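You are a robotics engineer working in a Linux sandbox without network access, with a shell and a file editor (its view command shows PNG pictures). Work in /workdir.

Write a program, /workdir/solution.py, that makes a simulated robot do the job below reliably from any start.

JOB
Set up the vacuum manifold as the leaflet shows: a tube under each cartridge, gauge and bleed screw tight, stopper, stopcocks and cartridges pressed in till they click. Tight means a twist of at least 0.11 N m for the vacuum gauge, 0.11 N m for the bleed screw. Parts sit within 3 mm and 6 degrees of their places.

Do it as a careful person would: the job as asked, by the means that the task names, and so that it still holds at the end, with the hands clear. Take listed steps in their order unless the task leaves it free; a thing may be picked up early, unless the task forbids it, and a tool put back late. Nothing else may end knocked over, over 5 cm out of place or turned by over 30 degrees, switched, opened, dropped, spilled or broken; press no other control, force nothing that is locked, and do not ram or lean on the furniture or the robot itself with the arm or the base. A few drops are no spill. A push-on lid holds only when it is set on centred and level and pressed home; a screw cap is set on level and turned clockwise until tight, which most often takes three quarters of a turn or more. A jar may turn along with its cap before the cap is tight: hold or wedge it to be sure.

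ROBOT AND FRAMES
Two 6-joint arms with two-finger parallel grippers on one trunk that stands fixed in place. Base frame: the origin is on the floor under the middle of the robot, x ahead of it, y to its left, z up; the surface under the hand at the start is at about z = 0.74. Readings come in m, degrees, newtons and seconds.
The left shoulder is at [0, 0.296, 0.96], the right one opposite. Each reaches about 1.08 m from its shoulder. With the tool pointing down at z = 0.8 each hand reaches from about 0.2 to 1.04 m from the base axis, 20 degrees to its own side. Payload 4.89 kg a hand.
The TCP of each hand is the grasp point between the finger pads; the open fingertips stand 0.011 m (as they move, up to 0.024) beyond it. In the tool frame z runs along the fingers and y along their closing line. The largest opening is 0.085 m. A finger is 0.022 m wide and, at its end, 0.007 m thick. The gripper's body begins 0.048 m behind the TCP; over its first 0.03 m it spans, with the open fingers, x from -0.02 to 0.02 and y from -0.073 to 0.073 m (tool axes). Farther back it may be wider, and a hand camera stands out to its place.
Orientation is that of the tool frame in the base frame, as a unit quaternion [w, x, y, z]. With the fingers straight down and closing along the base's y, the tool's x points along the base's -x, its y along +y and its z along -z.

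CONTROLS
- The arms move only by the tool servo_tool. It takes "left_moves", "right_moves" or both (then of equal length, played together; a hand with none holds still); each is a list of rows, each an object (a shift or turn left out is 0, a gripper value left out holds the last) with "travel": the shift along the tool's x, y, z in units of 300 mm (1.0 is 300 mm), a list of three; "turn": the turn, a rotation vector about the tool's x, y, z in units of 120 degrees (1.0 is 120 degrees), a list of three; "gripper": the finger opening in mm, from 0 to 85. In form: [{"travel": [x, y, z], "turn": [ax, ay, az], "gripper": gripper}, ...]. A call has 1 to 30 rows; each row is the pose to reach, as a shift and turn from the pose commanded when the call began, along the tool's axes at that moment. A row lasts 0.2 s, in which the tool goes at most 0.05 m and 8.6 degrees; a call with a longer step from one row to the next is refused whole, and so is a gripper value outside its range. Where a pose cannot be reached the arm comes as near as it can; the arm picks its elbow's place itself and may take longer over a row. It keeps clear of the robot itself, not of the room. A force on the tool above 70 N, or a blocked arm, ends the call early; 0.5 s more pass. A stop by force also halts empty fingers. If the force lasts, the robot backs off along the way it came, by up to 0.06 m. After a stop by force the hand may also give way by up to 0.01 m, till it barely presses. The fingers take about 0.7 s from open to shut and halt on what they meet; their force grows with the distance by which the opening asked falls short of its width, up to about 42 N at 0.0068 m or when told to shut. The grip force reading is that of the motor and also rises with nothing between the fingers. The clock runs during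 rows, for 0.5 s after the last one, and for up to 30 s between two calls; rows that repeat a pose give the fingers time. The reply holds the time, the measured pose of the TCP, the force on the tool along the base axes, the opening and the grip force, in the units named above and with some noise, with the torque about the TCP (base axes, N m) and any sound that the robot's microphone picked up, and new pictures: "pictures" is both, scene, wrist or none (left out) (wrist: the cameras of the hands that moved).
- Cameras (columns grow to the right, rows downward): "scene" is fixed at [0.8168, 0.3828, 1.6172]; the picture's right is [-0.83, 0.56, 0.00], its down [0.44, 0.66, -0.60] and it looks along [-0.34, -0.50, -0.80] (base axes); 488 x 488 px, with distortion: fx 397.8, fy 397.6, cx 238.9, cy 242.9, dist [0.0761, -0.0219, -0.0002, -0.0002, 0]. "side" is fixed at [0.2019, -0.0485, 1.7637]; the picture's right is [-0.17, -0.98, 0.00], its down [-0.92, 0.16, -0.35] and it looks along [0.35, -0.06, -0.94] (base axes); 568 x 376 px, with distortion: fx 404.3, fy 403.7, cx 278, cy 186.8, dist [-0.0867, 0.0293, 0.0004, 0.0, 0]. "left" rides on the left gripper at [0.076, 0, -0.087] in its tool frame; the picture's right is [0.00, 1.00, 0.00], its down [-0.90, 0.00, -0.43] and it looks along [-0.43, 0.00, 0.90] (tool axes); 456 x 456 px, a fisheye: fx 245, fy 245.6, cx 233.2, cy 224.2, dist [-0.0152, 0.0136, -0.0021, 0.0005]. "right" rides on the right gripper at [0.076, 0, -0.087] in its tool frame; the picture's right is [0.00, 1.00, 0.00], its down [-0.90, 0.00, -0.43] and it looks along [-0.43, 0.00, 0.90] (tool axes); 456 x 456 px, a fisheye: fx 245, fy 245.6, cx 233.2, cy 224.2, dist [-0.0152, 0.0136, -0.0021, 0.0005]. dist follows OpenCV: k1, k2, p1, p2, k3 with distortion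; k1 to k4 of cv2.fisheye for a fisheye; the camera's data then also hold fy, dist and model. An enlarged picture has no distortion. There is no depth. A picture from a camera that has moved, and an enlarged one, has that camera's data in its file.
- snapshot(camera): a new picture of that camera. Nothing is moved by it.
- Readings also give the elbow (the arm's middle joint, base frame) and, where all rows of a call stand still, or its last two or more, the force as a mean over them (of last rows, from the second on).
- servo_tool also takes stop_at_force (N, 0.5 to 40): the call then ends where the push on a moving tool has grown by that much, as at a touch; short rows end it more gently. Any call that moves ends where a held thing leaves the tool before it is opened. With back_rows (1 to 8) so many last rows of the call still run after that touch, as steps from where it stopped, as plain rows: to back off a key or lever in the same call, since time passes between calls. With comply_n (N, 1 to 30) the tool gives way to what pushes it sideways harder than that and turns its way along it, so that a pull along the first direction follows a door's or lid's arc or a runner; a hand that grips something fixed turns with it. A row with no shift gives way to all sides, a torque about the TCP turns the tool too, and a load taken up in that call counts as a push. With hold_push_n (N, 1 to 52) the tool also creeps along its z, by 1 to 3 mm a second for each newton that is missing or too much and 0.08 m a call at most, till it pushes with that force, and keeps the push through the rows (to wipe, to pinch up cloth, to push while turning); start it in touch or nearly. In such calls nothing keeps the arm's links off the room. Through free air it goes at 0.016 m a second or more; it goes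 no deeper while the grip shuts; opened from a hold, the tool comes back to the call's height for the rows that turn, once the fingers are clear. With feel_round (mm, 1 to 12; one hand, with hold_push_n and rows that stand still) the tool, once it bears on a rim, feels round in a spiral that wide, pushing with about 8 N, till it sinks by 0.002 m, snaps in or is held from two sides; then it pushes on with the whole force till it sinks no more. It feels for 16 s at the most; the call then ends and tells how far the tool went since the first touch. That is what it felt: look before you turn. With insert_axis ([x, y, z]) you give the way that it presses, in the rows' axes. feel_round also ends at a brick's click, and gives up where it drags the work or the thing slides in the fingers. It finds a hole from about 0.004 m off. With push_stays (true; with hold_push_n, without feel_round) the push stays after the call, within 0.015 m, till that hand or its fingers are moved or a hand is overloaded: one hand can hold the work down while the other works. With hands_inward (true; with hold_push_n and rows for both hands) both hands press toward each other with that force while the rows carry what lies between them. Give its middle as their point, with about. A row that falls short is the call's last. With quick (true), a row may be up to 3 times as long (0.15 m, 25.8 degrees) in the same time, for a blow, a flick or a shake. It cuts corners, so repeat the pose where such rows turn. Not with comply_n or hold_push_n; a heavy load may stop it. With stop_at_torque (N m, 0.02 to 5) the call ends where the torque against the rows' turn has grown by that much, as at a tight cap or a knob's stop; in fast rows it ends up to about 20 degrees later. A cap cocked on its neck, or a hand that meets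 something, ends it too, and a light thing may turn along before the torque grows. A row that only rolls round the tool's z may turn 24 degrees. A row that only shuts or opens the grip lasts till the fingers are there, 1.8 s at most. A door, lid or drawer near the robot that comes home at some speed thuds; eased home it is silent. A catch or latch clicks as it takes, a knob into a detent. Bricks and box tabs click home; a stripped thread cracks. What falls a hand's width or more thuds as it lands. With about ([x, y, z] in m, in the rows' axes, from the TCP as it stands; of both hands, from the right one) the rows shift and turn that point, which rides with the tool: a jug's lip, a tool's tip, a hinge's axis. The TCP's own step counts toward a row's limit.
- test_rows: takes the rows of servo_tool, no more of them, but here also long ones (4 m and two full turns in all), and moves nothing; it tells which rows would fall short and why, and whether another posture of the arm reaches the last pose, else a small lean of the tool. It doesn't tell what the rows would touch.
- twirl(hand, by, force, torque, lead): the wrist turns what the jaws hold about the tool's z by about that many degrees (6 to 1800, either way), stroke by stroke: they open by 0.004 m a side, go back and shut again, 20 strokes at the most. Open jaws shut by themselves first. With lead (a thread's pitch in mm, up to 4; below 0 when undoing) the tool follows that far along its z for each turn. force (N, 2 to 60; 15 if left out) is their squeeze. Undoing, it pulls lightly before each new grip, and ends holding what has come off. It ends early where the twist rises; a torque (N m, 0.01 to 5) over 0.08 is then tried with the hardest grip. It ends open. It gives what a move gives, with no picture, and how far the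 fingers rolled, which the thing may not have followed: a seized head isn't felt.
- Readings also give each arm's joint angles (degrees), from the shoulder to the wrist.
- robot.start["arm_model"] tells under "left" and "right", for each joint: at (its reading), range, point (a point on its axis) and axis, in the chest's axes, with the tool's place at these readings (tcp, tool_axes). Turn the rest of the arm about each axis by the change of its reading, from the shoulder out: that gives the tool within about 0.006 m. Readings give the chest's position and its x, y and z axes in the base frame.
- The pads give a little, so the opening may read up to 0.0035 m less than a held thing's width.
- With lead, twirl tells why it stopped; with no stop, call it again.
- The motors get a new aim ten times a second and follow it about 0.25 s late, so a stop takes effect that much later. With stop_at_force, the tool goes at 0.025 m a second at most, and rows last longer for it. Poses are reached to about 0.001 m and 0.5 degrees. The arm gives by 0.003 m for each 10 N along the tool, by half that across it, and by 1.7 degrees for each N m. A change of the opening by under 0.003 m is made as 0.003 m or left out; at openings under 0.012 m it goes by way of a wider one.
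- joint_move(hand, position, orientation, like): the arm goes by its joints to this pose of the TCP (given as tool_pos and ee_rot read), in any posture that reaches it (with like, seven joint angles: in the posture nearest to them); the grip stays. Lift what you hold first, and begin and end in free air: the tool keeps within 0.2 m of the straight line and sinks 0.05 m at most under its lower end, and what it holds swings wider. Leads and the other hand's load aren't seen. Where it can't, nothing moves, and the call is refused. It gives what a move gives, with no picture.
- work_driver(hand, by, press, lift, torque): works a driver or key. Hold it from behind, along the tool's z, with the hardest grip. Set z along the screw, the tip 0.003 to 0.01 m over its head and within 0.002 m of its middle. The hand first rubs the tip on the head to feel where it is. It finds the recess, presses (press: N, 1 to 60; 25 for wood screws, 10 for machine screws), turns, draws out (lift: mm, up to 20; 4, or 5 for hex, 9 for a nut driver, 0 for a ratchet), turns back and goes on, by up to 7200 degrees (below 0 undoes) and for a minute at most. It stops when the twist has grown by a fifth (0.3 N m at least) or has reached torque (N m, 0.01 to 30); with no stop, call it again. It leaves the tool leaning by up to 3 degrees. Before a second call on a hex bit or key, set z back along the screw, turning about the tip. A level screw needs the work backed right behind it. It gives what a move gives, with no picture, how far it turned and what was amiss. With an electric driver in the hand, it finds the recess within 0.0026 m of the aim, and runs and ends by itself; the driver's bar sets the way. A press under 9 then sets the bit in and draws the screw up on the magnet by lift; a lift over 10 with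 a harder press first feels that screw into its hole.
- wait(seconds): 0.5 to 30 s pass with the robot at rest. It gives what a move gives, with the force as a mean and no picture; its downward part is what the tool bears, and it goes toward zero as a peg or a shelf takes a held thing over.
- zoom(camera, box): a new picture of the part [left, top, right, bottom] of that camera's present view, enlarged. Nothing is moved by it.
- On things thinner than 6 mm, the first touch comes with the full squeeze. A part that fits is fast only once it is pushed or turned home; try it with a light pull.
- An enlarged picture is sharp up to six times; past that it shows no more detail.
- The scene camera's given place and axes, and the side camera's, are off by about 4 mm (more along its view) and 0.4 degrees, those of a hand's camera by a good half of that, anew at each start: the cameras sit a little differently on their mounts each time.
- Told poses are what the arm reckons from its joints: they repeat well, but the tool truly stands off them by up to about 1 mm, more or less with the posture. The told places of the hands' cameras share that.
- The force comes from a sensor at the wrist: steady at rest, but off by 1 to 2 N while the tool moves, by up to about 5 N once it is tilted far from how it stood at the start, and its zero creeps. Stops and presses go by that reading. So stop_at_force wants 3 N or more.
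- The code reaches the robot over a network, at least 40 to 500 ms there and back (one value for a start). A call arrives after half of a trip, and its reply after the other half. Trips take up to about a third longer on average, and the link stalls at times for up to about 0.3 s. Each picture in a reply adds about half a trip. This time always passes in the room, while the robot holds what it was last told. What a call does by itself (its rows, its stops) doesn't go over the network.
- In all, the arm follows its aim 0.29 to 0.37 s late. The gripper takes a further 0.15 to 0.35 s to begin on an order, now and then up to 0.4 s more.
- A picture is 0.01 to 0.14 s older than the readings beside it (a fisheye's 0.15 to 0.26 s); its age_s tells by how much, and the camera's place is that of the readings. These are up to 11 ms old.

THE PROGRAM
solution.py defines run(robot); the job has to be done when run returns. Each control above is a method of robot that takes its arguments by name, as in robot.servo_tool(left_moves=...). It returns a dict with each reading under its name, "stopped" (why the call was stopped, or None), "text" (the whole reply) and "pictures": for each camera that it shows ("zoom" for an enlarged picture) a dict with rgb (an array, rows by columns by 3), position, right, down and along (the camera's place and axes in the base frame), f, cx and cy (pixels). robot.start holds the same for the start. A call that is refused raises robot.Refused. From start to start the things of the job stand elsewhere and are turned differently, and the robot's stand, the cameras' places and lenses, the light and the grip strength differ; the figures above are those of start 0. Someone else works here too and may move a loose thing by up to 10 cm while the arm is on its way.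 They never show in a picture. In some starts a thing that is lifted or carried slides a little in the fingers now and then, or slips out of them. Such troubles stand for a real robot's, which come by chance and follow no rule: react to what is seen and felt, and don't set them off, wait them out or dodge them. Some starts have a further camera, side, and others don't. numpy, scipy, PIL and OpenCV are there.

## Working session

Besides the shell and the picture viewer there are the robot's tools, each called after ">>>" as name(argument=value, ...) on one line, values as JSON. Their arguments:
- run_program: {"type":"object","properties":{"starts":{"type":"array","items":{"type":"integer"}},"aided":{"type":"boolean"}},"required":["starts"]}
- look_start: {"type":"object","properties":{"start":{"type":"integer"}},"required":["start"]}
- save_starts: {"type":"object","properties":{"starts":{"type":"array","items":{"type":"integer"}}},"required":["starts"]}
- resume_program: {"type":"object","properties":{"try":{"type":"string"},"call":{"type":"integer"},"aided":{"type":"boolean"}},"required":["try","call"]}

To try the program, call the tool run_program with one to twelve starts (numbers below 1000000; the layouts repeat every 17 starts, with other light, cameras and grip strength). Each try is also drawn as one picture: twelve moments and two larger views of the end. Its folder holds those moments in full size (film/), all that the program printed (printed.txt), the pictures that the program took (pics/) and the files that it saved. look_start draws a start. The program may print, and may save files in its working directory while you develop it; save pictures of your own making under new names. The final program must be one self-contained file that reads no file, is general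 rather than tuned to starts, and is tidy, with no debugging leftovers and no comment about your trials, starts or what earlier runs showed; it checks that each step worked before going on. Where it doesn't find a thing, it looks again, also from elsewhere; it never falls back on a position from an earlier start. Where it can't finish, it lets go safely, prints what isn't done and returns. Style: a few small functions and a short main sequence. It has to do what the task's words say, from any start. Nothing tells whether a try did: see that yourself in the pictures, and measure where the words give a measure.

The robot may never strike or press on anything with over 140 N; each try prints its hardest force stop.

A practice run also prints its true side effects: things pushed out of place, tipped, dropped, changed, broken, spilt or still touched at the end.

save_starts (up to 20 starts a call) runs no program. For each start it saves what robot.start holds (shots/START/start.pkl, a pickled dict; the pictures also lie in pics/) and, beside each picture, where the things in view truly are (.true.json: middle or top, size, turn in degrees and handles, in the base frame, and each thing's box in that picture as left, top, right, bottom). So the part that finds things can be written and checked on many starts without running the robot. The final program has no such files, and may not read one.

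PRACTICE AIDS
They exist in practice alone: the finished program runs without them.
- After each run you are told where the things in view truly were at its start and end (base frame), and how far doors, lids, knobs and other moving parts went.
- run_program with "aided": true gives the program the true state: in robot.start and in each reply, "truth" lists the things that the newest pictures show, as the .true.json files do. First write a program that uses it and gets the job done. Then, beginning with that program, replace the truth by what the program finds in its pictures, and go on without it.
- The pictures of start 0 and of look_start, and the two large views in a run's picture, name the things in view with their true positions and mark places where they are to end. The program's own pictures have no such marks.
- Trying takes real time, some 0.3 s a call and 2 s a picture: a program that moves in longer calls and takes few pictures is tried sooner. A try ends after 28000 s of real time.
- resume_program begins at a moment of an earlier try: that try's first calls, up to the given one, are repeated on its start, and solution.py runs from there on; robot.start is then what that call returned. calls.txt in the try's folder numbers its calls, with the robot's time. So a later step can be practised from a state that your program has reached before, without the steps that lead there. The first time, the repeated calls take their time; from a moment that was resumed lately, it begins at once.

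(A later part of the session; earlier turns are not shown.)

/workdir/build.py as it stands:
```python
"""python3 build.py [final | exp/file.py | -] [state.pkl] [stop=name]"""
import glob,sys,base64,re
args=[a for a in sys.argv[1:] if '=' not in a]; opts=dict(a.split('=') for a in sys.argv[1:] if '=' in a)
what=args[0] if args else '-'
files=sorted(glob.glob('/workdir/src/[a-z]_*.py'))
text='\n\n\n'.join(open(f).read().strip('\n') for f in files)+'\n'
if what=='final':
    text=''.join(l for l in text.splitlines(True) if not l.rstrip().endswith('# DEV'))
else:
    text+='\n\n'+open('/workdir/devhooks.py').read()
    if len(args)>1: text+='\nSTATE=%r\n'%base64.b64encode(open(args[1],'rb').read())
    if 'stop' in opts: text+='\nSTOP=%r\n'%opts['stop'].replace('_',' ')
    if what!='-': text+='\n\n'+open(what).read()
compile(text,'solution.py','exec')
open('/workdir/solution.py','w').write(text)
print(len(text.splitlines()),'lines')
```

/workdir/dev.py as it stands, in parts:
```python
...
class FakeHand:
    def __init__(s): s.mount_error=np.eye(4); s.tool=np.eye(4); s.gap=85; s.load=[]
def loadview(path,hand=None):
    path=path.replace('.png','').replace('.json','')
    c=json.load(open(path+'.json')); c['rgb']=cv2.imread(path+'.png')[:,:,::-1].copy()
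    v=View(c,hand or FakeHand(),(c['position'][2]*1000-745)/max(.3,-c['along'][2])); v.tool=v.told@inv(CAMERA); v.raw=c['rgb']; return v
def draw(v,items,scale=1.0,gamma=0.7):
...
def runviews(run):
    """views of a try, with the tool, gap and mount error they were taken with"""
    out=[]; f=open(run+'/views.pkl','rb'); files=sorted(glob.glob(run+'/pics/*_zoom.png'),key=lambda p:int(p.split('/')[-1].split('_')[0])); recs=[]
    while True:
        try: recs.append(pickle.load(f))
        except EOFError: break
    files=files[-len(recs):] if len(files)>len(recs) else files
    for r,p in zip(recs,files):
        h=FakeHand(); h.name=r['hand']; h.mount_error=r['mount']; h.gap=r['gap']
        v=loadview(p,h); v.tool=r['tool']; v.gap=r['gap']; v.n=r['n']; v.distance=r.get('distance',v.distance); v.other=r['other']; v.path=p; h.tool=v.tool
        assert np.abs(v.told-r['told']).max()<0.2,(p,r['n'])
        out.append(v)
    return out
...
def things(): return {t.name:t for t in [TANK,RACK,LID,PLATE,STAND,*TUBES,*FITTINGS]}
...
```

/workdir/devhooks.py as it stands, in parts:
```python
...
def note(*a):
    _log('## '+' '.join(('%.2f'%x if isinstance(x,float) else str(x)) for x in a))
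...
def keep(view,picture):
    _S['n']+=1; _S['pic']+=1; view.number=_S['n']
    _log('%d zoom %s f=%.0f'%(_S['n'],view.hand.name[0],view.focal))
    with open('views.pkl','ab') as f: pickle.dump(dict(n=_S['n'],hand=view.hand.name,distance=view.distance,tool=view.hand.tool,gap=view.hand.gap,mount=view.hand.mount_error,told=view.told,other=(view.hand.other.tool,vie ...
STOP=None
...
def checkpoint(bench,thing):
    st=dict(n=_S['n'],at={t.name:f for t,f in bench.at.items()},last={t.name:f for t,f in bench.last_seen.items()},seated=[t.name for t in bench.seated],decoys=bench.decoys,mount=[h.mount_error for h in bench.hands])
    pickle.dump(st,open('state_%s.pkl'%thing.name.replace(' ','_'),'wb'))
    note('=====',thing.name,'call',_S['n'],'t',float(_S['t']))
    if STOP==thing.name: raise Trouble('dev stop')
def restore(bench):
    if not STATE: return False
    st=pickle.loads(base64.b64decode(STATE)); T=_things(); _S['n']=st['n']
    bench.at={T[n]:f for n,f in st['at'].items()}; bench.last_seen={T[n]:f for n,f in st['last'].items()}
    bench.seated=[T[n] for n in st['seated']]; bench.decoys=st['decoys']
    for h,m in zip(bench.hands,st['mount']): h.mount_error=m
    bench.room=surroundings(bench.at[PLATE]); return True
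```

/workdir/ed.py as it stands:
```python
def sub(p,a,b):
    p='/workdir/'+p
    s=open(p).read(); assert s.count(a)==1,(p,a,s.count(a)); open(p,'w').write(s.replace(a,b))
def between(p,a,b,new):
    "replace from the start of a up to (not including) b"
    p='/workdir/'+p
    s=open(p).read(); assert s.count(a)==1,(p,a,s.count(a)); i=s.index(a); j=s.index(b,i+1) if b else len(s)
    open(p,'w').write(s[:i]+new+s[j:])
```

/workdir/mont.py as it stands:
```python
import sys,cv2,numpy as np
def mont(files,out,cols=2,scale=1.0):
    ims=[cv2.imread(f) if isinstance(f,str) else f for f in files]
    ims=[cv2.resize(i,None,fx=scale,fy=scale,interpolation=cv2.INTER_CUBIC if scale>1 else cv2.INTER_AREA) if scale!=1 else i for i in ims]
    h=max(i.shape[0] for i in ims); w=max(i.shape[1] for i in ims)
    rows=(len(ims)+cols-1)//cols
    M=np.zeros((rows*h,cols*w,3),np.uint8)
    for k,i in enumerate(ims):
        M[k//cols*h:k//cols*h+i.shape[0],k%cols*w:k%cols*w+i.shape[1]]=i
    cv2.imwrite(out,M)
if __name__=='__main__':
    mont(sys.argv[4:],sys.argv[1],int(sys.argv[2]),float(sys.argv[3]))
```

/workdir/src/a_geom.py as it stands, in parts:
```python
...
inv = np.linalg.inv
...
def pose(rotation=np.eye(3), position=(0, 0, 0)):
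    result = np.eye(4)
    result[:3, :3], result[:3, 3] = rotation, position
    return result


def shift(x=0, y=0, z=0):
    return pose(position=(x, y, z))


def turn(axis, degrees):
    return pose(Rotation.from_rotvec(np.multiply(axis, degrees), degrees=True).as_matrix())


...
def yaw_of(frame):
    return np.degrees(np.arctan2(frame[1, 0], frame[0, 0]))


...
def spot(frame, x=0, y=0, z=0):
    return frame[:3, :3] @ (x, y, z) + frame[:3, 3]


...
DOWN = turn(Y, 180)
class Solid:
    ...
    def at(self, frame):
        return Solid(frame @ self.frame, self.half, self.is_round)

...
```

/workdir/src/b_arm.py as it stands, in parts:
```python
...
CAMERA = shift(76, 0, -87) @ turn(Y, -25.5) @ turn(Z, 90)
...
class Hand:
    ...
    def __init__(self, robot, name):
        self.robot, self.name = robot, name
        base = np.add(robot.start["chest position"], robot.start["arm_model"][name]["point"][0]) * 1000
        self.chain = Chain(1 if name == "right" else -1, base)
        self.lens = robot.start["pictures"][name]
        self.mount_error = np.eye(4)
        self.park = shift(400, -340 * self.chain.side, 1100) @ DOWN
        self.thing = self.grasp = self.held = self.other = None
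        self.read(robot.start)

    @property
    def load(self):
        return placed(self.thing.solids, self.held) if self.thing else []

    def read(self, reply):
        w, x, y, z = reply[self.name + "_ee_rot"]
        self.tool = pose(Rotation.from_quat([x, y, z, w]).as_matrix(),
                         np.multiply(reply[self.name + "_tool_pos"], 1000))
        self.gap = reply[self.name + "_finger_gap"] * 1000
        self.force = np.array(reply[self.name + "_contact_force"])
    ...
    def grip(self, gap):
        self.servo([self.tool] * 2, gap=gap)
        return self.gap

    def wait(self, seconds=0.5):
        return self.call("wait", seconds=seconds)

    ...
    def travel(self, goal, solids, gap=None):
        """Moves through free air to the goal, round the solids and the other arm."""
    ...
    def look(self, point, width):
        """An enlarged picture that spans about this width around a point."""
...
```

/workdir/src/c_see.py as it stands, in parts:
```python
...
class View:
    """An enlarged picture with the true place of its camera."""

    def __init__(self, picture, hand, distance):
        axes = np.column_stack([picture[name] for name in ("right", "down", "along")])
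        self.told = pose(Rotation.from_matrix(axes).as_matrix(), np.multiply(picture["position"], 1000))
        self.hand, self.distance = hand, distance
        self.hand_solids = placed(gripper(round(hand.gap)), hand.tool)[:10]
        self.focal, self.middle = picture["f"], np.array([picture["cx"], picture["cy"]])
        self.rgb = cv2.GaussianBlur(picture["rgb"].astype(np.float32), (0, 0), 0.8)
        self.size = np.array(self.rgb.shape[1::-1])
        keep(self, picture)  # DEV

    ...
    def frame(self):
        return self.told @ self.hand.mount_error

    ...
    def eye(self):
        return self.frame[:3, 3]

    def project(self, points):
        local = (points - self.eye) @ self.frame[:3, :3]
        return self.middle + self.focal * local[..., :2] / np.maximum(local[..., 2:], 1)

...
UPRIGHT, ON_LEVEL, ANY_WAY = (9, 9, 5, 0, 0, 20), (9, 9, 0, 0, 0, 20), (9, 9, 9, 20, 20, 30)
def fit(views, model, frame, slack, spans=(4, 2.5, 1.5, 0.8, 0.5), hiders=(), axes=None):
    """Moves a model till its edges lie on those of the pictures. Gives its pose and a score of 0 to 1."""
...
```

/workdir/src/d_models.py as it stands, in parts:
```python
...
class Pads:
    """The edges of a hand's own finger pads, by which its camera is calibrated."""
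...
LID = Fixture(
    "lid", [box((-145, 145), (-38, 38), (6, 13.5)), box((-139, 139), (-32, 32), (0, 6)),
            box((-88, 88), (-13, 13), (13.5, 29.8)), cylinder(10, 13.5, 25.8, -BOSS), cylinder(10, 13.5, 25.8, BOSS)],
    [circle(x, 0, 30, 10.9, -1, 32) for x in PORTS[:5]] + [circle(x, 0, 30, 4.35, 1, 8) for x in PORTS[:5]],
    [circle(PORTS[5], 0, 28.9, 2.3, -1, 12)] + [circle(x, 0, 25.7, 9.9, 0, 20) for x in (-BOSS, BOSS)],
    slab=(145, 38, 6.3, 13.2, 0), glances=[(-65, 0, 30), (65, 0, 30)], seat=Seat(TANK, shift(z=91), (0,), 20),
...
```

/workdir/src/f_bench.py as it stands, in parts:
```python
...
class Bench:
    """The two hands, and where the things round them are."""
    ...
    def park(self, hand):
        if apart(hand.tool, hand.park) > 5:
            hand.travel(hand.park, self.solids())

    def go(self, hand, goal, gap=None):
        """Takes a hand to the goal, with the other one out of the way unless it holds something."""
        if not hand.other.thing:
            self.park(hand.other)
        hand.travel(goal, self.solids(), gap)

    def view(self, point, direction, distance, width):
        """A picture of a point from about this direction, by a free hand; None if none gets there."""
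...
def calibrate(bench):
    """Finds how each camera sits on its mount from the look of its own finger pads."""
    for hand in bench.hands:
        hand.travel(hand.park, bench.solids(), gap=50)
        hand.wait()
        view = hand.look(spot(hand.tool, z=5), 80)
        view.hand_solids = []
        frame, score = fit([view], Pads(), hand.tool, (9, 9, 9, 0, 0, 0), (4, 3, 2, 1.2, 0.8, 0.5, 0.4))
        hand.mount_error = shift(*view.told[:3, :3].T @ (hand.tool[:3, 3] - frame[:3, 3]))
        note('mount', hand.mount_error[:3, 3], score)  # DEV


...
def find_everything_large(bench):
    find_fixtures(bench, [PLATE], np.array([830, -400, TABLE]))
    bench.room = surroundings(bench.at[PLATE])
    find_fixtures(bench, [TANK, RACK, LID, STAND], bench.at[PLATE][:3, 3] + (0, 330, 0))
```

```bash
cd /workdir && cat > t_held.py <<'E'
from dev import *
for run in sys.argv[1:]:
    run='runs/'+run; V={v.n:v for v in runviews(run)}; T=things()
    F=[]; f=open(run+'/fits.pkl','rb')
    while True:
        try: F.append(pickle.load(f))
        except EOFError: break
    for r in F:
        v=V[r['views'][0]]; h=inv(v.tool)@r['frame']
        if v.gap<20 and 'tube' in r['thing']:
            v.hand_solids=[]; pf,sc=fit([v],Pads(),v.tool,(2,2,0,0,0,0),(2,1.2,.8,.5,.4))
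            print(r['views'],r['thing'],'top',spot(h,z=65),'foot',spot(h),'pads',(inv(v.tool)@pf)[:3,3],'%.2f'%sc,'cam',(inv(v.tool)@v.told)[:3,3])
E
python3 t_held.py 010_start0 010_start5;  grep '##' runs/010_start5/log.txt | cut -c1-170 | head -70
```

```text
[51] tube 1 top [ 0.22 -1.26 14.39] foot [ 0.72 -1.6  79.39] pads [ 1.72 -0.7   0.  ] 0.44 cam [ 76.89  -0.47 -87.85]
[77] tube 2 top [ 0.07 -1.25 14.06] foot [ 0.88 -1.09 79.06] pads [ 0.52 -0.88  0.  ] 0.42 cam [ 76.63  -0.71 -87.49]
[103] tube 3 top [ 0.89 -1.24 14.4 ] foot [ 2.03 -1.23 79.39] pads [ 1.14 -0.77  0.  ] 0.39 cam [ 77.17  -0.57 -87.66]
[129] tube 4 top [ 0.5  -1.56 14.52] foot [ 1.3  -1.37 79.52] pads [ 0.54 -1.18  0.  ] 0.41 cam [ 76.95  -0.62 -87.82]
[58] tube 1 top [-1.57  1.21 13.01] foot [-1.79  2.01 78.01] pads [0.74 0.33 0.  ] 0.41 cam [ 75.41   1.5  -87.81]
[80] tube 2 top [-0.42  1.18 13.5 ] foot [-1.03  1.23 78.49] pads [-1.43  0.76  0.  ] 0.49 cam [ 75.75   1.34 -87.71]
[101] tube 3 top [-0.98  1.04 14.25] foot [-1.05  1.35 79.25] pads [-1.42  0.84  0.  ] 0.46 cam [ 75.59   1.42 -87.63]
[123] tube 4 top [-0.59  1.33 12.91] foot [-1.09  1.3  77.91] pads [-1.8   0.89 -0.  ] 0.46 cam [ 75.49   1.47 -87.78]
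[170] tube 5 top [27.84  0.62 21.58] foot [-37.15   0.57  20.89] pads [ 0.37 -0.23 -0.  ] 0.41 cam [ 75.75   0.44 -85.66]
[172] tube 5 top [26.62  0.44 21.65] foot [-38.37   1.02  20.64] pads [-0.88 -0.36 -0.  ] 0.42 cam [ 75.17   0.52 -86.11]
## mount [-0.99 -0.35 -0.15] 0.83
## mount [ 0.61 -0.81 -3.04] 0.81
## sight parts plate 0.91 (635.7 -305.8 749.0 yaw 0.1 tilt 0.0)
## sight tank 0.49 (611.5 -30.6 744.7 yaw -90.5 tilt 0.0)
## sight rack 0.81 (816.9 -6.2 741.9 yaw 41.8 tilt 0.0)
## sight lid 0.25 (843.4 10.7 742.0 yaw 42.7 tilt 0.0)
## sight tube stand 0.43 (730.2 198.0 739.7 yaw 23.9 tilt 0.0)
## sight lid 0.87 (421.0 81.5 740.4 yaw -82.3 tilt 0.0)
## sight tube stand 0.28 (660.3 167.7 740.8 yaw 24.4 tilt 0.0)
## sight tube stand 0.57 (729.6 198.3 736.8 yaw 24.0 tilt 0.0)
## ===== rack call 15 t 32.90
## plan rack left seat w 6 room 46.47 (741.6 -73.5 819.1 yaw 131.8 tilt 180.0)
## measure rack [np.float64(0.08)] (815.8 -5.2 742.9 yaw 44.0 tilt 0.0) was (816.9 -6.2 741.9 yaw 41.8 tilt 0.0)
## TROUBLE the rack is not where it was
## sight rack 0.93 (851.9 84.0 741.6 yaw -138.8 tilt 0.0)
## plan rack left seat w 6 room 67.28 (775.9 17.5 818.8 yaw 131.2 tilt 180.0)
## measure rack [np.float64(0.79)] (853.5 83.8 740.7 yaw -138.8 tilt 0.0) was (851.9 84.0 741.6 yaw -138.8 tilt 0.0)
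## plan rack left seat w 6 room 65.75 (777.4 17.3 817.9 yaw 131.2 tilt 180.0)
## carrier tank 0.57 (609.7 -30.6 740.8 yaw -91.0 tilt 0.0) d[0.0 -1.7 -3.9 | -0.0 -0.0 -0.5]
## held rack 0.85 d[-0.7 0.6 0.5 | -0.4 0.1 0.2]
## set in rack 0.58
## seated rack 0.80 d[0.4 0.1 0.3 | -0.0 -0.0 0.1]
## ===== tube 1 call 44 t 87.70
## plan tube 1 left seat w 16 room 4.84 (660.2 167.3 820.0 yaw 174.0 tilt 180.0)
## measure tube 1 [np.float64(0.61)] (660.9 167.5 744.6 yaw 24.0 tilt 0.1) was (660.2 167.3 740.8 yaw 24.0 tilt 0.0)
## plan tube 1 left seat w 16 room 7.86 (660.8 167.7 823.8 yaw 174.0 tilt 179.9)
## carrier rack 0.87 (610.0 -30.1 750.7 yaw -91.0 tilt 0.0) d[-1.0 0.1 0.6 | 0.0 -0.0 -0.0]
## held tube 1 0.53 d[1.2 0.7 1.0 | 0.8 -0.4 0.0]
## set in tube 1 -0.47
## seated tube 1 0.50 d[-0.1 0.2 -0.5 | -0.2 -0.5 0.0]
## ===== tube 2 call 66 t 134.50
## plan tube 2 left seat w 16 room 4.39 (694.9 182.8 820.0 yaw -96.0 tilt 180.0)
## measure tube 2 [np.float64(0.59)] (694.8 183.5 744.6 yaw 24.1 tilt 0.5) was (694.9 182.8 740.8 yaw 24.0 tilt 0.0)
## plan tube 2 left seat w 16 room 3.28 (695.0 184.2 823.7 yaw -95.9 tilt 179.5)
## carrier rack 0.88 (610.0 -30.7 750.7 yaw -91.0 tilt 0.0) d[0.6 0.0 -0.0 | -0.0 -0.0 -0.0]
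## held tube 2 0.54 d[0.2 0.7 0.3 | 0.1 -0.7 0.0]
## set in tube 2 -0.90
## seated tube 2 0.49 d[0.0 0.5 -0.1 | 0.5 -0.3 0.0]
## ===== tube 3 call 87 t 176.60
## plan tube 3 left seat w 16 room 4.39 (729.6 198.3 820.0 yaw -96.0 tilt 180.0)
## measure tube 3 [np.float64(0.57)] (729.1 200.3 743.4 yaw 24.1 tilt 0.1) was (729.6 198.3 740.8 yaw 24.0 tilt 0.0)
## plan tube 3 left seat w 16 room 2.94 (729.1 200.5 822.6 yaw -95.9 tilt 179.9)
## carrier rack 0.73 (609.9 -30.9 750.7 yaw -90.9 tilt 0.0) d[0.2 -0.0 -0.0 | 0.0 -0.0 0.1]
## held tube 3 0.52 d[0.5 1.0 0.3 | -0.1 -0.2 0.0]
## set in tube 3 -1.94
## seated tube 3 0.48 d[0.2 0.2 -0.1 | 0.2 -0.0 -0.0]
## ===== tube 4 call 109 t 220.50
## plan tube 4 left seat w 16 room 4.39 (764.3 213.8 820.0 yaw -96.0 tilt 180.0)
## measure tube 4 [np.float64(0.57)] (763.8 214.8 743.9 yaw 24.0 tilt 0.6) was (764.3 213.8 740.8 yaw 24.0 tilt 0.0)
## plan tube 4 left seat w 16 room 3.21 (763.9 215.6 823.1 yaw -95.9 tilt 179.4)
## carrier rack 0.63 (610.1 -30.6 749.6 yaw -91.2 tilt 0.0) d[-0.3 0.1 -1.1 | 0.0 0.0 -0.3]
## held tube 4 0.58 d[0.7 0.7 1.0 | 0.1 -0.6 -0.0]
## set in tube 4 -0.57
## seated tube 4 0.51 d[0.3 0.5 0.6 | 0.6 -0.4 0.0]
## ===== tube 5 call 131 t 265.20
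## plan tube 5 left seat w 16 room 27.58 (799.0 229.2 820.0 yaw -96.0 tilt 180.0)
## measure tube 5 [np.float64(0.57)] (798.5 230.9 743.7 yaw 24.1 tilt 0.2) was (799.0 229.2 740.8 yaw 24.0 tilt 0.0)
## plan tube 5 left seat w 16 room 30.38 (798.4 231.2 822.9 yaw -95.9 tilt 179.8)
## TROUBLE the left arm was stopped on its way
## TROUBLE the tube 5 slipped from the fingers
##   sight bleed screw 0.69 slant 0.17 (742.3 -179.9 740.9 yaw 135.7 tilt 38.5)
##   sight purple stopcock 0.64 slant 0.21 (503.4 -131.9 741.3 yaw 149.8 tilt 48.5)
##   sight tube 5 0.57 slant 0.01 (641.4 -39.4 743.3 yaw -10.1 tilt 84.3)
##   sight tube 5 0.63 slant 0.15 (708.6 168.9 781.7 yaw 20.6 tilt 95.7)
##   sight stopper 0.77 slant 0.12 (611.1 -101.0 795.7 yaw 60.1 tilt 27.1)
##   sight stopper 0.74 slant 0.08 (607.9 -71.8 795.9 yaw 40.4 tilt 24.7)
##   sight stopper 0.36 slant 0.01 (687.9 -40.1 739.9 yaw -0.1 tilt 5.4)
##   sight stopper 0.45 slant 0.10 (592.7 111.5 745.1 yaw -79.4 tilt 22.4)
##   sight stopper 0.67 slant 0.21 (530.0 171.1 743.1 yaw -8.7 tilt 75.7)
##   sight stopper 0.68 slant 0.21 (803.4 172.2 742.9 yaw -158.1 tilt 52.8)
```

```bash
cd /workdir && cat > exp/e7.py <<'E'
def run(robot):
    b=Bench(robot); out=[]
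    print({k:v for k,v in robot.start.items() if k.startswith('left')}, robot.start['pictures']['left']['along'],robot.start['pictures']['left']['position'])
    for h in b.hands:
      for tool,gaps in ((h.park,(50,30,16,4,16,30,50)),(h.park@turn(Z,90),(50,16)),(h.park@turn(X,40),(50,16))):
        h.travel(tool,[],gap=gaps[0])
        for g in gaps:
            h.grip(g); h.wait(.5)
            v=h.look(spot(h.tool,z=5),80); v.hand_solids=[]
            f,sc=fit([v],Pads(),h.tool,(9,9,9,0,0,0),(4,3,2,1.2,.8,.5,.4))
            note(h.name[0],g,float(h.gap),(inv(h.tool)@f)[:3,3],float(sc),(inv(h.tool)@v.told)[:3,3],(inv(f)@v.told)[:3,3])
E
python3 build.py exp/e7.py
```

```text
1497 lines
```

>>> run_program(starts=[0,5])

```text
start 0: the program ran to its end; ended at 76 s after 72 calls; force stops 0; side effects: none; picture: runs/012_start0/film.png
truly, at the start (base frame, m): manifold tank middle [0.616, -0.025, 0.788], turned -92.0 degrees; collection rack middle [0.723, -0.024, 0.778], turned -91.0 degrees; manifold lid middle [0.498, -0.024, 0.755], turned -87.0 degrees; collection tube middle [0.484, 0.203, 0.781], turned -93.0 degrees; collection tube middle [0.522, 0.201, 0.781], turned -93.0 degrees; collection tube middle [0.56, 0.198, 0.781], turned -93.0 degrees; collection tube middle [0.598, 0.196, 0.781], turned -93.0 degrees; collection tube middle [0.636, 0.194, 0.781], turned -93.0 degrees; red stopcock middle [0.752, -0.328, 0.745], turned -109.0 degrees; red cartridge middle [0.448, -0.382, 0.749], turned -104.0 degrees; yellow stopcock middle [0.408, -0.158, 0.745], turned 19.0 degrees; yellow cartridge middle [0.814, -0.105, 0.749], turned -107.0 degrees; green stopcock middle [0.742, -0.437, 0.745], turned 43.0 degrees; green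 cartridge middle [0.532, -0.228, 0.749], turned -171.0 degrees; blue stopcock middle [0.576, -0.449, 0.745], turned 83.0 degrees; blue cartridge middle [0.727, -0.219, 0.749], turned 52.0 degrees
truly, at the end (base frame, m): manifold tank middle [0.616, -0.025, 0.788], turned -92.0 degrees; collection rack middle [0.723, -0.024, 0.778], turned -91.0 degrees; manifold lid middle [0.498, -0.024, 0.755], turned -87.0 degrees; collection tube middle [0.484, 0.203, 0.781], turned -93.0 degrees; collection tube middle [0.522, 0.201, 0.781], turned -93.0 degrees; collection tube middle [0.56, 0.198, 0.781], turned -93.0 degrees; collection tube middle [0.598, 0.196, 0.781], turned -93.0 degrees; collection tube middle [0.636, 0.194, 0.781], turned -93.0 degrees; red stopcock middle [0.752, -0.328, 0.745], turned -109.0 degrees; red cartridge middle [0.448, -0.382, 0.749], turned -104.0 degrees; yellow stopcock middle [0.408, -0.158, 0.745], turned 19.0 degrees; yellow cartridge middle [0.814, -0.105, 0.749], turned -107.0 degrees; green stopcock middle [0.742, -0.437, 0.745], turned 43.0 degrees; green cartridge middle [0.532, -0.228, 0.749], turned -171.0 degrees; blue stopcock middle [0.576, -0.449, 0.745], turned 83.0 degrees; blue cartridge middle [0.727, -0.219, 0.749], turned 52.0 degrees
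{'left_tool_pos': [0.5597, 0.032, 1.0959], 'left_ee_rot': [0.0, 0.0, 1.0, 0.0], 'left_contact_force': [0.0, 0.0, 0.0], 'left_torque': [0.0, 0.0, 0.0], 'left_finger_gap': 0.0851, 'left_grip_force': 0.1, 'left_joint angles': [25.6, 17.4, 0.0, 76.6, 94.0, 90.0, 25.6], 'left_elbow': [0.1719, 0.359, 1.365]} [ 0.43  0.   -0.9 ] [0.48 0.03 1.18]

start 5: the program ran to its end; ended at 109 s after 72 calls; force stops 0; side effects: none; picture: runs/012_start5/film.png
truly, at the start (base frame, m): manifold tank middle [0.611, -0.04, 0.788], turned -91.0 degrees; collection rack middle [0.819, -0.006, 0.778], turned 42.0 degrees; manifold lid middle [0.423, 0.082, 0.755], turned -82.0 degrees; collection tube middle [0.661, 0.168, 0.781], turned -66.0 degrees; collection tube middle [0.696, 0.184, 0.781], turned -66.0 degrees; collection tube middle [0.731, 0.199, 0.781], turned -66.0 degrees; collection tube middle [0.765, 0.215, 0.781], turned -66.0 degrees; collection tube middle [0.8, 0.23, 0.781], turned -66.0 degrees; red stopcock middle [0.432, -0.158, 0.745], turned -142.0 degrees; red cartridge middle [0.46, -0.233, 0.749], turned 117.0 degrees; yellow stopcock middle [0.699, -0.43, 0.745], turned 32.0 degrees; yellow cartridge middle [0.558, -0.453, 0.749], turned 16.0 degrees; green stopcock middle [0.333, -0.244, 0.745], turned 114.0 degrees; green cartridge middle [0.501, -0.345, 0.749], turned -92.0 degrees; blue stopcock middle [0.476, -0.149, 0.745], turned 163.0 degrees; blue cartridge middle [0.464, -0.413, 0.749], turned -177.0 degrees
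truly, at the end (base frame, m): manifold tank middle [0.611, -0.04, 0.788], turned -91.0 degrees; collection rack middle [0.819, -0.006, 0.778], turned 42.0 degrees; manifold lid middle [0.423, 0.082, 0.755], turned -82.0 degrees; collection tube middle [0.661, 0.168, 0.781], turned -66.0 degrees; collection tube middle [0.696, 0.184, 0.781], turned -66.0 degrees; collection tube middle [0.731, 0.199, 0.781], turned -66.0 degrees; collection tube middle [0.765, 0.215, 0.781], turned -66.0 degrees; collection tube middle [0.8, 0.23, 0.781], turned -66.0 degrees; red stopcock middle [0.432, -0.158, 0.745], turned -142.0 degrees; red cartridge middle [0.46, -0.233, 0.749], turned 117.0 degrees; yellow stopcock middle [0.699, -0.43, 0.745], turned 32.0 degrees; yellow cartridge middle [0.558, -0.453, 0.749], turned 16.0 degrees; green stopcock middle [0.333, -0.244, 0.745], turned 114.0 degrees; green cartridge middle [0.501, -0.345, 0.749], turned -92.0 degrees; blue stopcock middle [0.476, -0.149, 0.745], turned 163.0 degrees; blue cartridge middle [0.464, -0.413, 0.749], turned -177.0 degrees
{'left_tool_pos': [0.5382, 0.1585, 1.0881], 'left_ee_rot': [0.001, 0.0, 1.0, -0.001], 'left_contact_force': [0.0, 0.0, 0.0], 'left_torque': [0.0, 0.0, 0.0], 'left_finger_gap': 0.0851, 'left_grip_force': 0.1, 'left_joint angles': [14.5, 5.3, 0.0, 92.5, 98.0, 90.0, 14.5], 'left_elbow': [0.096, 0.4029, 1.383]} [ 0.43 -0.   -0.9 ] [0.46 0.16 1.18]
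```

```bash
cd /workdir && grep -h '##' runs/012_start0/log.txt runs/012_start5/log.txt
```

```text
## l 50 50.40 [ 0.53  1.27 -0.95] 0.80 [ 76.67   1.25 -87.95] [ 76.14  -0.01 -87.  ]
## l 30 30.50 [ 0.12  1.39 -0.22] 0.83 [ 76.67   1.35 -87.95] [ 76.55  -0.04 -87.73]
## l 16 16.50 [-0.46  1.41  0.56] 0.79 [ 76.67   1.35 -87.95] [ 77.13  -0.06 -88.51]
## l 4 4.80 [-1.19  1.39  1.76] 0.85 [ 76.67   1.35 -87.95] [ 77.87  -0.04 -89.7 ]
## l 16 15.70 [ 0.01  1.41 -0.23] 0.79 [ 76.67   1.35 -87.95] [ 76.66  -0.05 -87.72]
## l 30 29.70 [ 0.41  1.4  -0.74] 0.82 [ 76.67   1.35 -87.95] [ 76.26  -0.05 -87.2 ]
## l 50 49.60 [ 0.73  1.35 -1.27] 0.80 [ 76.67   1.35 -87.95] [ 75.94   0.   -86.68]
## l 50 49.60 [ 1.16 -0.21 -0.77] 0.79 [ 77.    -0.25 -87.8 ] [ 75.84  -0.04 -87.03]
## l 16 15.70 [ 0.61 -0.17 -0.05] 0.81 [ 77.1   -0.25 -87.8 ] [ 76.49  -0.08 -87.75]
## l 50 49.60 [ 0.53  0.62 -1.3 ] 0.83 [ 76.35   0.42 -88.31] [ 75.83  -0.2  -87.01]
## l 16 15.70 [-0.12  0.66 -0.69] 0.82 [ 76.35   0.42 -88.31] [ 76.48  -0.23 -87.62]
## r 50 50.40 [ 0.68 -1.04 -1.45] 0.77 [ 75.36  -0.3  -85.9 ] [ 74.68   0.74 -84.45]
## r 30 30.50 [ 0.21 -1.07 -0.78] 0.82 [ 75.36  -0.3  -85.9 ] [ 75.15   0.77 -85.12]
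## r 16 16.00 [ 0.85 -1.06 -1.92] 0.78 [ 75.36  -0.3  -85.9 ] [ 74.5    0.76 -83.98]
## r 4 4.50 [-0.66 -1.09  0.64] 0.85 [ 75.36  -0.3  -85.9 ] [ 76.02   0.79 -86.55]
## r 16 16.50 [ 0.37 -1.07 -0.96] 0.79 [ 75.46  -0.3  -85.9 ] [ 75.08   0.77 -84.94]
## r 30 30.50 [ 0.78 -1.06 -1.6 ] 0.81 [ 75.46  -0.3  -85.9 ] [ 74.67   0.76 -84.31]
## r 50 50.40 [ 0.98 -1.04 -2.02] 0.75 [ 75.36  -0.3  -85.9 ] [ 74.38   0.74 -83.89]
## r 50 50.40 [ 0.8  -0.42 -1.82] 0.80 [ 75.14   0.43 -85.99] [ 74.35   0.85 -84.17]
## r 16 16.50 [ 0.13 -0.46 -1.03] 0.82 [ 75.14   0.43 -85.99] [ 75.01   0.89 -84.96]
## r 50 50.40 [ 1.06 -0.39 -2.05] 0.79 [ 75.56   0.44 -85.79] [ 74.49   0.83 -83.74]
## r 16 16.50 [ 0.41 -0.42 -1.16] 0.81 [ 75.56   0.44 -85.79] [ 75.15   0.87 -84.63]
## l 50 50.50 [-0.38  0.91  0.12] 0.83 [ 77.02   0.1  -87.75] [ 77.4   -0.81 -87.87]
## l 30 30.40 [-0.17  0.75  0.03] 0.83 [ 77.32   0.   -87.85] [ 77.5   -0.75 -87.88]
## l 16 16.30 [-0.35  0.74  0.28] 0.79 [ 77.32   0.   -87.85] [ 77.67  -0.74 -88.13]
## l 4 4.90 [-2.04  0.77  3.04] 0.85 [ 77.32   0.   -87.85] [ 79.37  -0.77 -90.9 ]
## l 16 15.60 [-0.15  0.73 -0.05] 0.79 [ 77.32   0.   -87.85] [ 77.47  -0.73 -87.8 ]
## l 30 29.60 [ 0.13  0.84 -0.49] 0.82 [ 77.32   0.1  -87.85] [ 77.2   -0.74 -87.36]
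## l 50 49.80 [ 0.03  0.77 -0.1 ] 0.82 [ 77.32   0.   -87.85] [ 77.3   -0.77 -87.76]
## l 50 49.80 [-1.54 -0.91  0.13] 0.79 [ 75.75  -1.6  -88.11] [ 77.29  -0.69 -88.25]
## l 16 15.60 [-1.71 -0.93 -0.32] 0.80 [ 75.75  -1.6  -88.11] [ 77.47  -0.67 -87.8 ]
## l 50 49.80 [-0.29  0.17 -0.08] 0.77 [ 77.1   -0.61 -87.45] [ 77.39  -0.78 -87.37]
## l 16 15.60 [-0.46  0.13 -0.01] 0.81 [ 77.1   -0.61 -87.45] [ 77.56  -0.74 -87.44]
## r 50 50.50 [-2.69 -0.55  2.13] 0.81 [ 74.7   -0.12 -86.3 ] [ 77.39   0.43 -88.43]
## r 30 30.40 [-2.76 -0.55  2.29] 0.82 [ 74.8   -0.12 -86.3 ] [ 77.56   0.43 -88.59]
## r 16 16.00 [-2.22 -0.54  1.29] 0.77 [ 74.8   -0.12 -86.3 ] [ 77.02   0.42 -87.59]
## r 4 4.60 [-3.92 -0.56  4.12] 0.84 [ 74.8   -0.12 -86.3 ] [ 78.72   0.44 -90.42]
## r 16 16.30 [-2.29 -0.54  1.43] 0.77 [ 74.8   -0.12 -86.3 ] [ 77.09   0.42 -87.73]
## r 30 30.40 [-2.29 -0.55  1.45] 0.80 [ 74.8   -0.12 -86.3 ] [ 77.1    0.43 -87.75]
## r 50 50.50 [-2.3  -0.54  1.58] 0.80 [ 74.8   -0.12 -86.3 ] [ 77.1    0.42 -87.88]
## r 50 50.50 [-1.8   0.18  2.06] 0.79 [ 75.48   0.79 -85.91] [ 77.28   0.61 -87.97]
## r 16 15.60 [-2.6   0.16  2.88] 0.81 [ 75.48   0.79 -85.91] [ 78.08   0.63 -88.79]
## r 50 50.50 [-2.18  0.01  1.74] 0.79 [ 74.92   0.42 -86.1 ] [ 77.1    0.42 -87.84]
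## r 16 16.30 [-2.27  0.05  1.47] 0.76 [ 74.82   0.5  -86.17] [ 77.09   0.45 -87.64]
```

```bash
cd /workdir && python3 - <<'E'
from ed import *
between('src/c_see.py','        self.told = pose(','        self.hand, self.distance','''        self.eye = spot(hand.tool, *hand.eye)
        self.frame = pose(Rotation.from_matrix(axes).as_matrix(), self.eye)
        self.told = pose(self.frame[:3, :3], np.multiply(picture["position"], 1000))  # DEV
''')
between('src/c_see.py','    @property\n    def frame','    def project','')
sub('src/c_see.py','"""An enlarged picture with the true place of its camera."""','"""An enlarged picture with the place of its camera."""')
sub('src/b_arm.py','self.mount_error = np.eye(4)','self.eye = CAMERA[:3, 3]')
sub('src/f_bench.py','''        hand.mount_error = shift(*view.told[:3, :3].T @ (hand.tool[:3, 3] - frame[:3, 3]))
        note('mount', hand.mount_error[:3, 3], score)  # DEV''','''        hand.eye = spot(inv(frame), *view.eye)
        note('mount', hand.eye, float(score))  # DEV''')
sub('devhooks.py','mount=view.hand.mount_error','eye=view.hand.eye')
sub('devhooks.py','mount=[h.mount_error for','mount=[h.eye for')
sub('devhooks.py','h.mount_error=m','h.eye=m')
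sub('dev.py','s.mount_error=np.eye(4); s.tool','s.eye=CAMERA[:3,3]; s.tool')
sub('dev.py',"h.mount_error=r['mount'];","h.eye=r['eye']; h.tool=r['tool'];")
sub('dev.py',"    v=View(c,hand or FakeHand(),","    if hand is None: hand=FakeHand(); hand.tool=shift(*(np.array(c['position'])*1000-CAMERA[:3,3]))\n    v=View(c,hand,")
sub('dev.py'," v.tool=v.told@inv(CAMERA);","")
E
cat > exp/e7.py <<'E'
def run(robot):
    b=Bench(robot); calibrate(b); find_everything_large(b)
    for h in b.hands:
        b.go(h,h.park,50); h.wait(); v=h.look(spot(h.tool,z=5),80); off=h.tool[:3,:3].T@(v.eye-v.told[:3,3])
        for yaw,tx,ty in ((0,0,0),(90,0,0),(-90,0,0),(45,0,0),(-135,0,0),(0,35,0),(0,-35,0),(0,0,25),(90,0,-35),(-90,0,-35)):
            tool=shift(*spot(b.at[LID],-14,0,30))@DOWN@turn(Z,yaw)@turn(X,tx)@turn(Y,ty)@shift(z=-90)
            try: b.go(h,tool,80)
            except Trouble: continue
            v=h.look(spot(b.at[LID],-14,0,30),170)
            f,sc=fit([v],LID,b.at[LID],UPRIGHT); p=spot(f,-14,0,30)
            note(h.name[0],yaw,tx,ty,'B',p,'A',p-v.eye+v.told[:3,3]+h.tool[:3,:3]@off,float(sc),float(yaw_of(f)))
E
python3 build.py exp/e7.py
```

```text
1491 lines
```

>>> run_program(starts=[0,3])

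```text
start 0: the program ran to its end; ended at 135 s after 66 calls; force stops 0; side effects: none; picture: runs/013_start0/film.png
truly, at the start (base frame, m): manifold tank middle [0.616, -0.025, 0.788], turned -92.0 degrees; collection rack middle [0.723, -0.024, 0.778], turned -91.0 degrees; manifold lid middle [0.498, -0.024, 0.755], turned -87.0 degrees; collection tube middle [0.484, 0.203, 0.781], turned -93.0 degrees; collection tube middle [0.522, 0.201, 0.781], turned -93.0 degrees; collection tube middle [0.56, 0.198, 0.781], turned -93.0 degrees; collection tube middle [0.598, 0.196, 0.781], turned -93.0 degrees; collection tube middle [0.636, 0.194, 0.781], turned -93.0 degrees; red stopcock middle [0.752, -0.328, 0.745], turned -109.0 degrees; red cartridge middle [0.448, -0.382, 0.749], turned -104.0 degrees; yellow stopcock middle [0.408, -0.158, 0.745], turned 19.0 degrees; yellow cartridge middle [0.814, -0.105, 0.749], turned -107.0 degrees; green stopcock middle [0.742, -0.437, 0.745], turned 43.0 degrees; green cartridge middle [0.532, -0.228, 0.749], turned -171.0 degrees; blue stopcock middle [0.576, -0.449, 0.745], turned 83.0 degrees; blue cartridge middle [0.727, -0.219, 0.749], turned 52.0 degrees
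truly, at the end (base frame, m): manifold tank middle [0.616, -0.025, 0.788], turned -92.0 degrees; collection rack middle [0.723, -0.024, 0.778], turned -91.0 degrees; manifold lid middle [0.498, -0.024, 0.755], turned -87.0 degrees; collection tube middle [0.484, 0.203, 0.781], turned -93.0 degrees; collection tube middle [0.522, 0.201, 0.781], turned -93.0 degrees; collection tube middle [0.56, 0.198, 0.781], turned -93.0 degrees; collection tube middle [0.598, 0.196, 0.781], turned -93.0 degrees; collection tube middle [0.636, 0.194, 0.781], turned -93.0 degrees; red stopcock middle [0.752, -0.328, 0.745], turned -109.0 degrees; red cartridge middle [0.448, -0.382, 0.749], turned -104.0 degrees; yellow stopcock middle [0.408, -0.158, 0.745], turned 19.0 degrees; yellow cartridge middle [0.814, -0.105, 0.749], turned -107.0 degrees; green stopcock middle [0.742, -0.437, 0.745], turned 43.0 degrees; green cartridge middle [0.532, -0.228, 0.749], turned -171.0 degrees; blue stopcock middle [0.576, -0.449, 0.745], turned 83.0 degrees; blue cartridge middle [0.727, -0.219, 0.749], turned 52.0 degrees

start 3: the program ran to its end; ended at 255 s after 115 calls; force stops 0; side effects: none; picture: runs/013_start3/film.png
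truly, at the start (base frame, m): manifold tank middle [0.709, -0.042, 0.788], turned -88.0 degrees; collection rack middle [0.816, -0.02, 0.778], turned -88.0 degrees; manifold lid middle [0.593, -0.04, 0.755], turned -90.0 degrees; collection tube middle [0.655, 0.208, 0.781], turned -98.0 degrees; collection tube middle [0.692, 0.203, 0.781], turned -98.0 degrees; collection tube middle [0.73, 0.197, 0.781], turned -98.0 degrees; collection tube middle [0.768, 0.192, 0.781], turned -98.0 degrees; collection tube middle [0.805, 0.186, 0.781], turned -98.0 degrees; red stopcock middle [0.889, -0.085, 0.745], turned -26.0 degrees; red cartridge middle [0.564, -0.268, 0.749], turned -111.0 degrees; yellow stopcock middle [0.789, -0.418, 0.745], turned -42.0 degrees; yellow cartridge middle [0.81, -0.208, 0.749], turned 148.0 degrees; green stopcock middle [0.468, -0.253, 0.745], turned 108.0 degrees; green cartridge middle [0.858, -0.349, 0.749], turned 21.0 degrees; blue stopcock middle [0.856, -0.283, 0.745], turned -29.0 degrees; blue cartridge middle [0.517, -0.059, 0.749], turned -131.0 degrees
truly, at the end (base frame, m): manifold tank middle [0.709, -0.042, 0.788], turned -88.0 degrees; collection rack middle [0.816, -0.02, 0.778], turned -88.0 degrees; manifold lid middle [0.593, -0.04, 0.755], turned -90.0 degrees; collection tube middle [0.655, 0.208, 0.781], turned -98.0 degrees; collection tube middle [0.692, 0.203, 0.781], turned -98.0 degrees; collection tube middle [0.73, 0.197, 0.781], turned -98.0 degrees; collection tube middle [0.768, 0.192, 0.781], turned -98.0 degrees; collection tube middle [0.805, 0.186, 0.781], turned -98.0 degrees; red stopcock middle [0.889, -0.085, 0.745], turned -26.0 degrees; red cartridge middle [0.564, -0.268, 0.749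], turned -111.0 degrees; yellow stopcock middle [0.789, -0.418, 0.745], turned -42.0 degrees; yellow cartridge middle [0.81, -0.208, 0.749], turned 148.0 degrees; green stopcock middle [0.468, -0.253, 0.745], turned 108.0 degrees; green cartridge middle [0.858, -0.349, 0.749], turned 21.0 degrees; blue stopcock middle [0.856, -0.283, 0.745], turned -29.0 degrees; blue cartridge middle [0.517, -0.059, 0.749], turned -131.0 degrees
```

```bash
cd /workdir && grep -h '## [lrm]' runs/013_start0/log.txt runs/013_start3/log.txt
```

```text
## mount [ 76.13  -0.04 -86.97] 0.80
## mount [ 74.69   0.71 -84.43] 0.77
## l 0 0 0 B [496.79  -9.29 769.23] A [496.78  -9.14 768.93] 0.91 -87.60
## l 90 0 0 B [497.02  -8.84 768.8 ] A [495.66  -8.6  768.94] 0.90 -87.46
## l -90 0 0 B [496.56 -10.11 769.19] A [497.13  -7.74 769.14] 0.89 -87.52
## l 45 0 0 B [496.86  -9.02 769.04] A [496.22  -9.09 768.74] 0.84 -87.57
## l -135 0 0 B [496.89 -10.04 769.07] A [496.48  -7.26 768.98] 0.83 -87.53
## l 0 35 0 B [496.42  -9.92 768.33] A [496.76 -10.22 768.74] 0.87 -87.55
## l 0 -35 0 B [496.32  -9.29 769.86] A [496.79  -8.28 768.92] 0.81 -87.62
## l 0 0 25 B [496.25  -8.89 769.43] A [496.19  -9.12 768.81] 0.91 -87.57
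## l 90 0 -35 B [497.19 -10.1  768.6 ] A [495.36  -9.86 769.31] 0.84 -87.38
## l -90 0 -35 B [496.73  -9.28 768.99] A [497.25  -6.82 769.55] 0.79 -87.42
## r 0 0 0 B [497.33 -10.28 770.65] A [497.45 -10.33 771.11] 0.91 -87.42
## r 90 0 0 B [497.07 -10.06 770.63] A [497.7  -10.18 770.58] 0.92 -87.46
## r -90 0 0 B [498.26 -10.19 771.45] A [497.72 -10.82 771.39] 0.82 -87.53
## r 45 0 0 B [497.11 -10.29 770.88] A [497.49 -10.3  771.08] 0.84 -87.41
## r -135 0 0 B [498.17  -9.59 770.94] A [497.99 -10.58 771.3 ] 0.76 -87.40
## r 0 35 0 B [497.29 -10.61 771.16] A [496.86  -9.72 770.73] 0.85 -87.27
## r 0 -35 0 B [497.42 -10.16 769.97] A [497.68 -10.65 770.17] 0.86 -87.45
## r 0 0 25 B [497.55 -10.04 770.74] A [497.94 -10.31 770.93] 0.86 -87.34
## r 90 0 -35 B [496.6  -10.53 770.15] A [497.39  -9.97 770.13] 0.85 -87.67
## r -90 0 -35 B [498.08 -11.   770.97] A [497.87 -12.15 771.15] 0.72 -87.72
## mount [ 76.    -2.46 -86.95] 0.83
## mount [ 74.66   2.76 -89.78] 0.81
## l 0 0 0 B [592.77 -25.73 770.32] A [592.77 -25.6  770.31] 0.91 -89.80
## l 90 0 0 B [593.35 -25.56 770.07] A [594.92 -26.56 770.17] 0.89 -89.72
## l -90 0 0 B [592.85 -26.18 770.48] A [591.93 -28.1  770.4 ] 0.89 -89.76
## l 45 0 0 B [592.97 -25.7  770.35] A [594.01 -25.99 770.19] 0.82 -89.76
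## l -135 0 0 B [593.32 -26.17 770.17] A [592.61 -28.77 770.21] 0.82 -89.73
## l 0 35 0 B [593.24 -26.34 769.72] A [592.99 -27.07 769.25] 0.88 -89.83
## l 0 -35 0 B [592.57 -25.84 770.74] A [592.88 -25.4  771.44] 0.86 -89.87
## l 0 0 25 B [592.58 -25.57 770.54] A [592.36 -25.89 770.95] 0.90 -89.85
## l 90 0 -35 B [593.32 -26.55 769.8 ] A [594.87 -28.21 769.72] 0.83 -89.69
## l -90 0 -35 B [592.74 -25.75 770.54] A [591.79 -27.11 770.15] 0.82 -89.72
## r 0 0 0 B [592.86 -25.44 770.41] A [593.1  -25.57 770.52] 0.91 -90.00
## r 90 0 0 B [593.63 -24.94 769.92] A [593.08 -24.79 770.26] 0.90 -89.95
## r -90 0 0 B [593.28 -25.97 770.18] A [594.22 -25.3  770.23] 0.90 -90.00
## r 45 0 0 B [592.93 -24.97 769.96] A [592.94 -24.98 770.19] 0.82 -90.03
## r -135 0 0 B [593.99 -25.89 770.18] A [594.2  -25.18 770.42] 0.82 -89.97
## r 0 35 0 B [592.86 -26.19 769.82] A [593.25 -25.03 770.29] 0.87 -90.08
## r 0 -35 0 B [592.72 -25.73 770.48] A [592.87 -26.12 770.14] 0.88 -89.88
## r 0 0 25 B [592.83 -25.65 770.5 ] A [593.43 -25.51 770.61] 0.90 -90.02
## r 90 0 -35 B [593.46 -26.16 768.99] A [592.89 -24.85 769.2 ] 0.87 -89.93
## r -90 0 -35 B [593.48 -25.73 769.61] A [593.92 -25.75 769.67] 0.87 -89.95
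```

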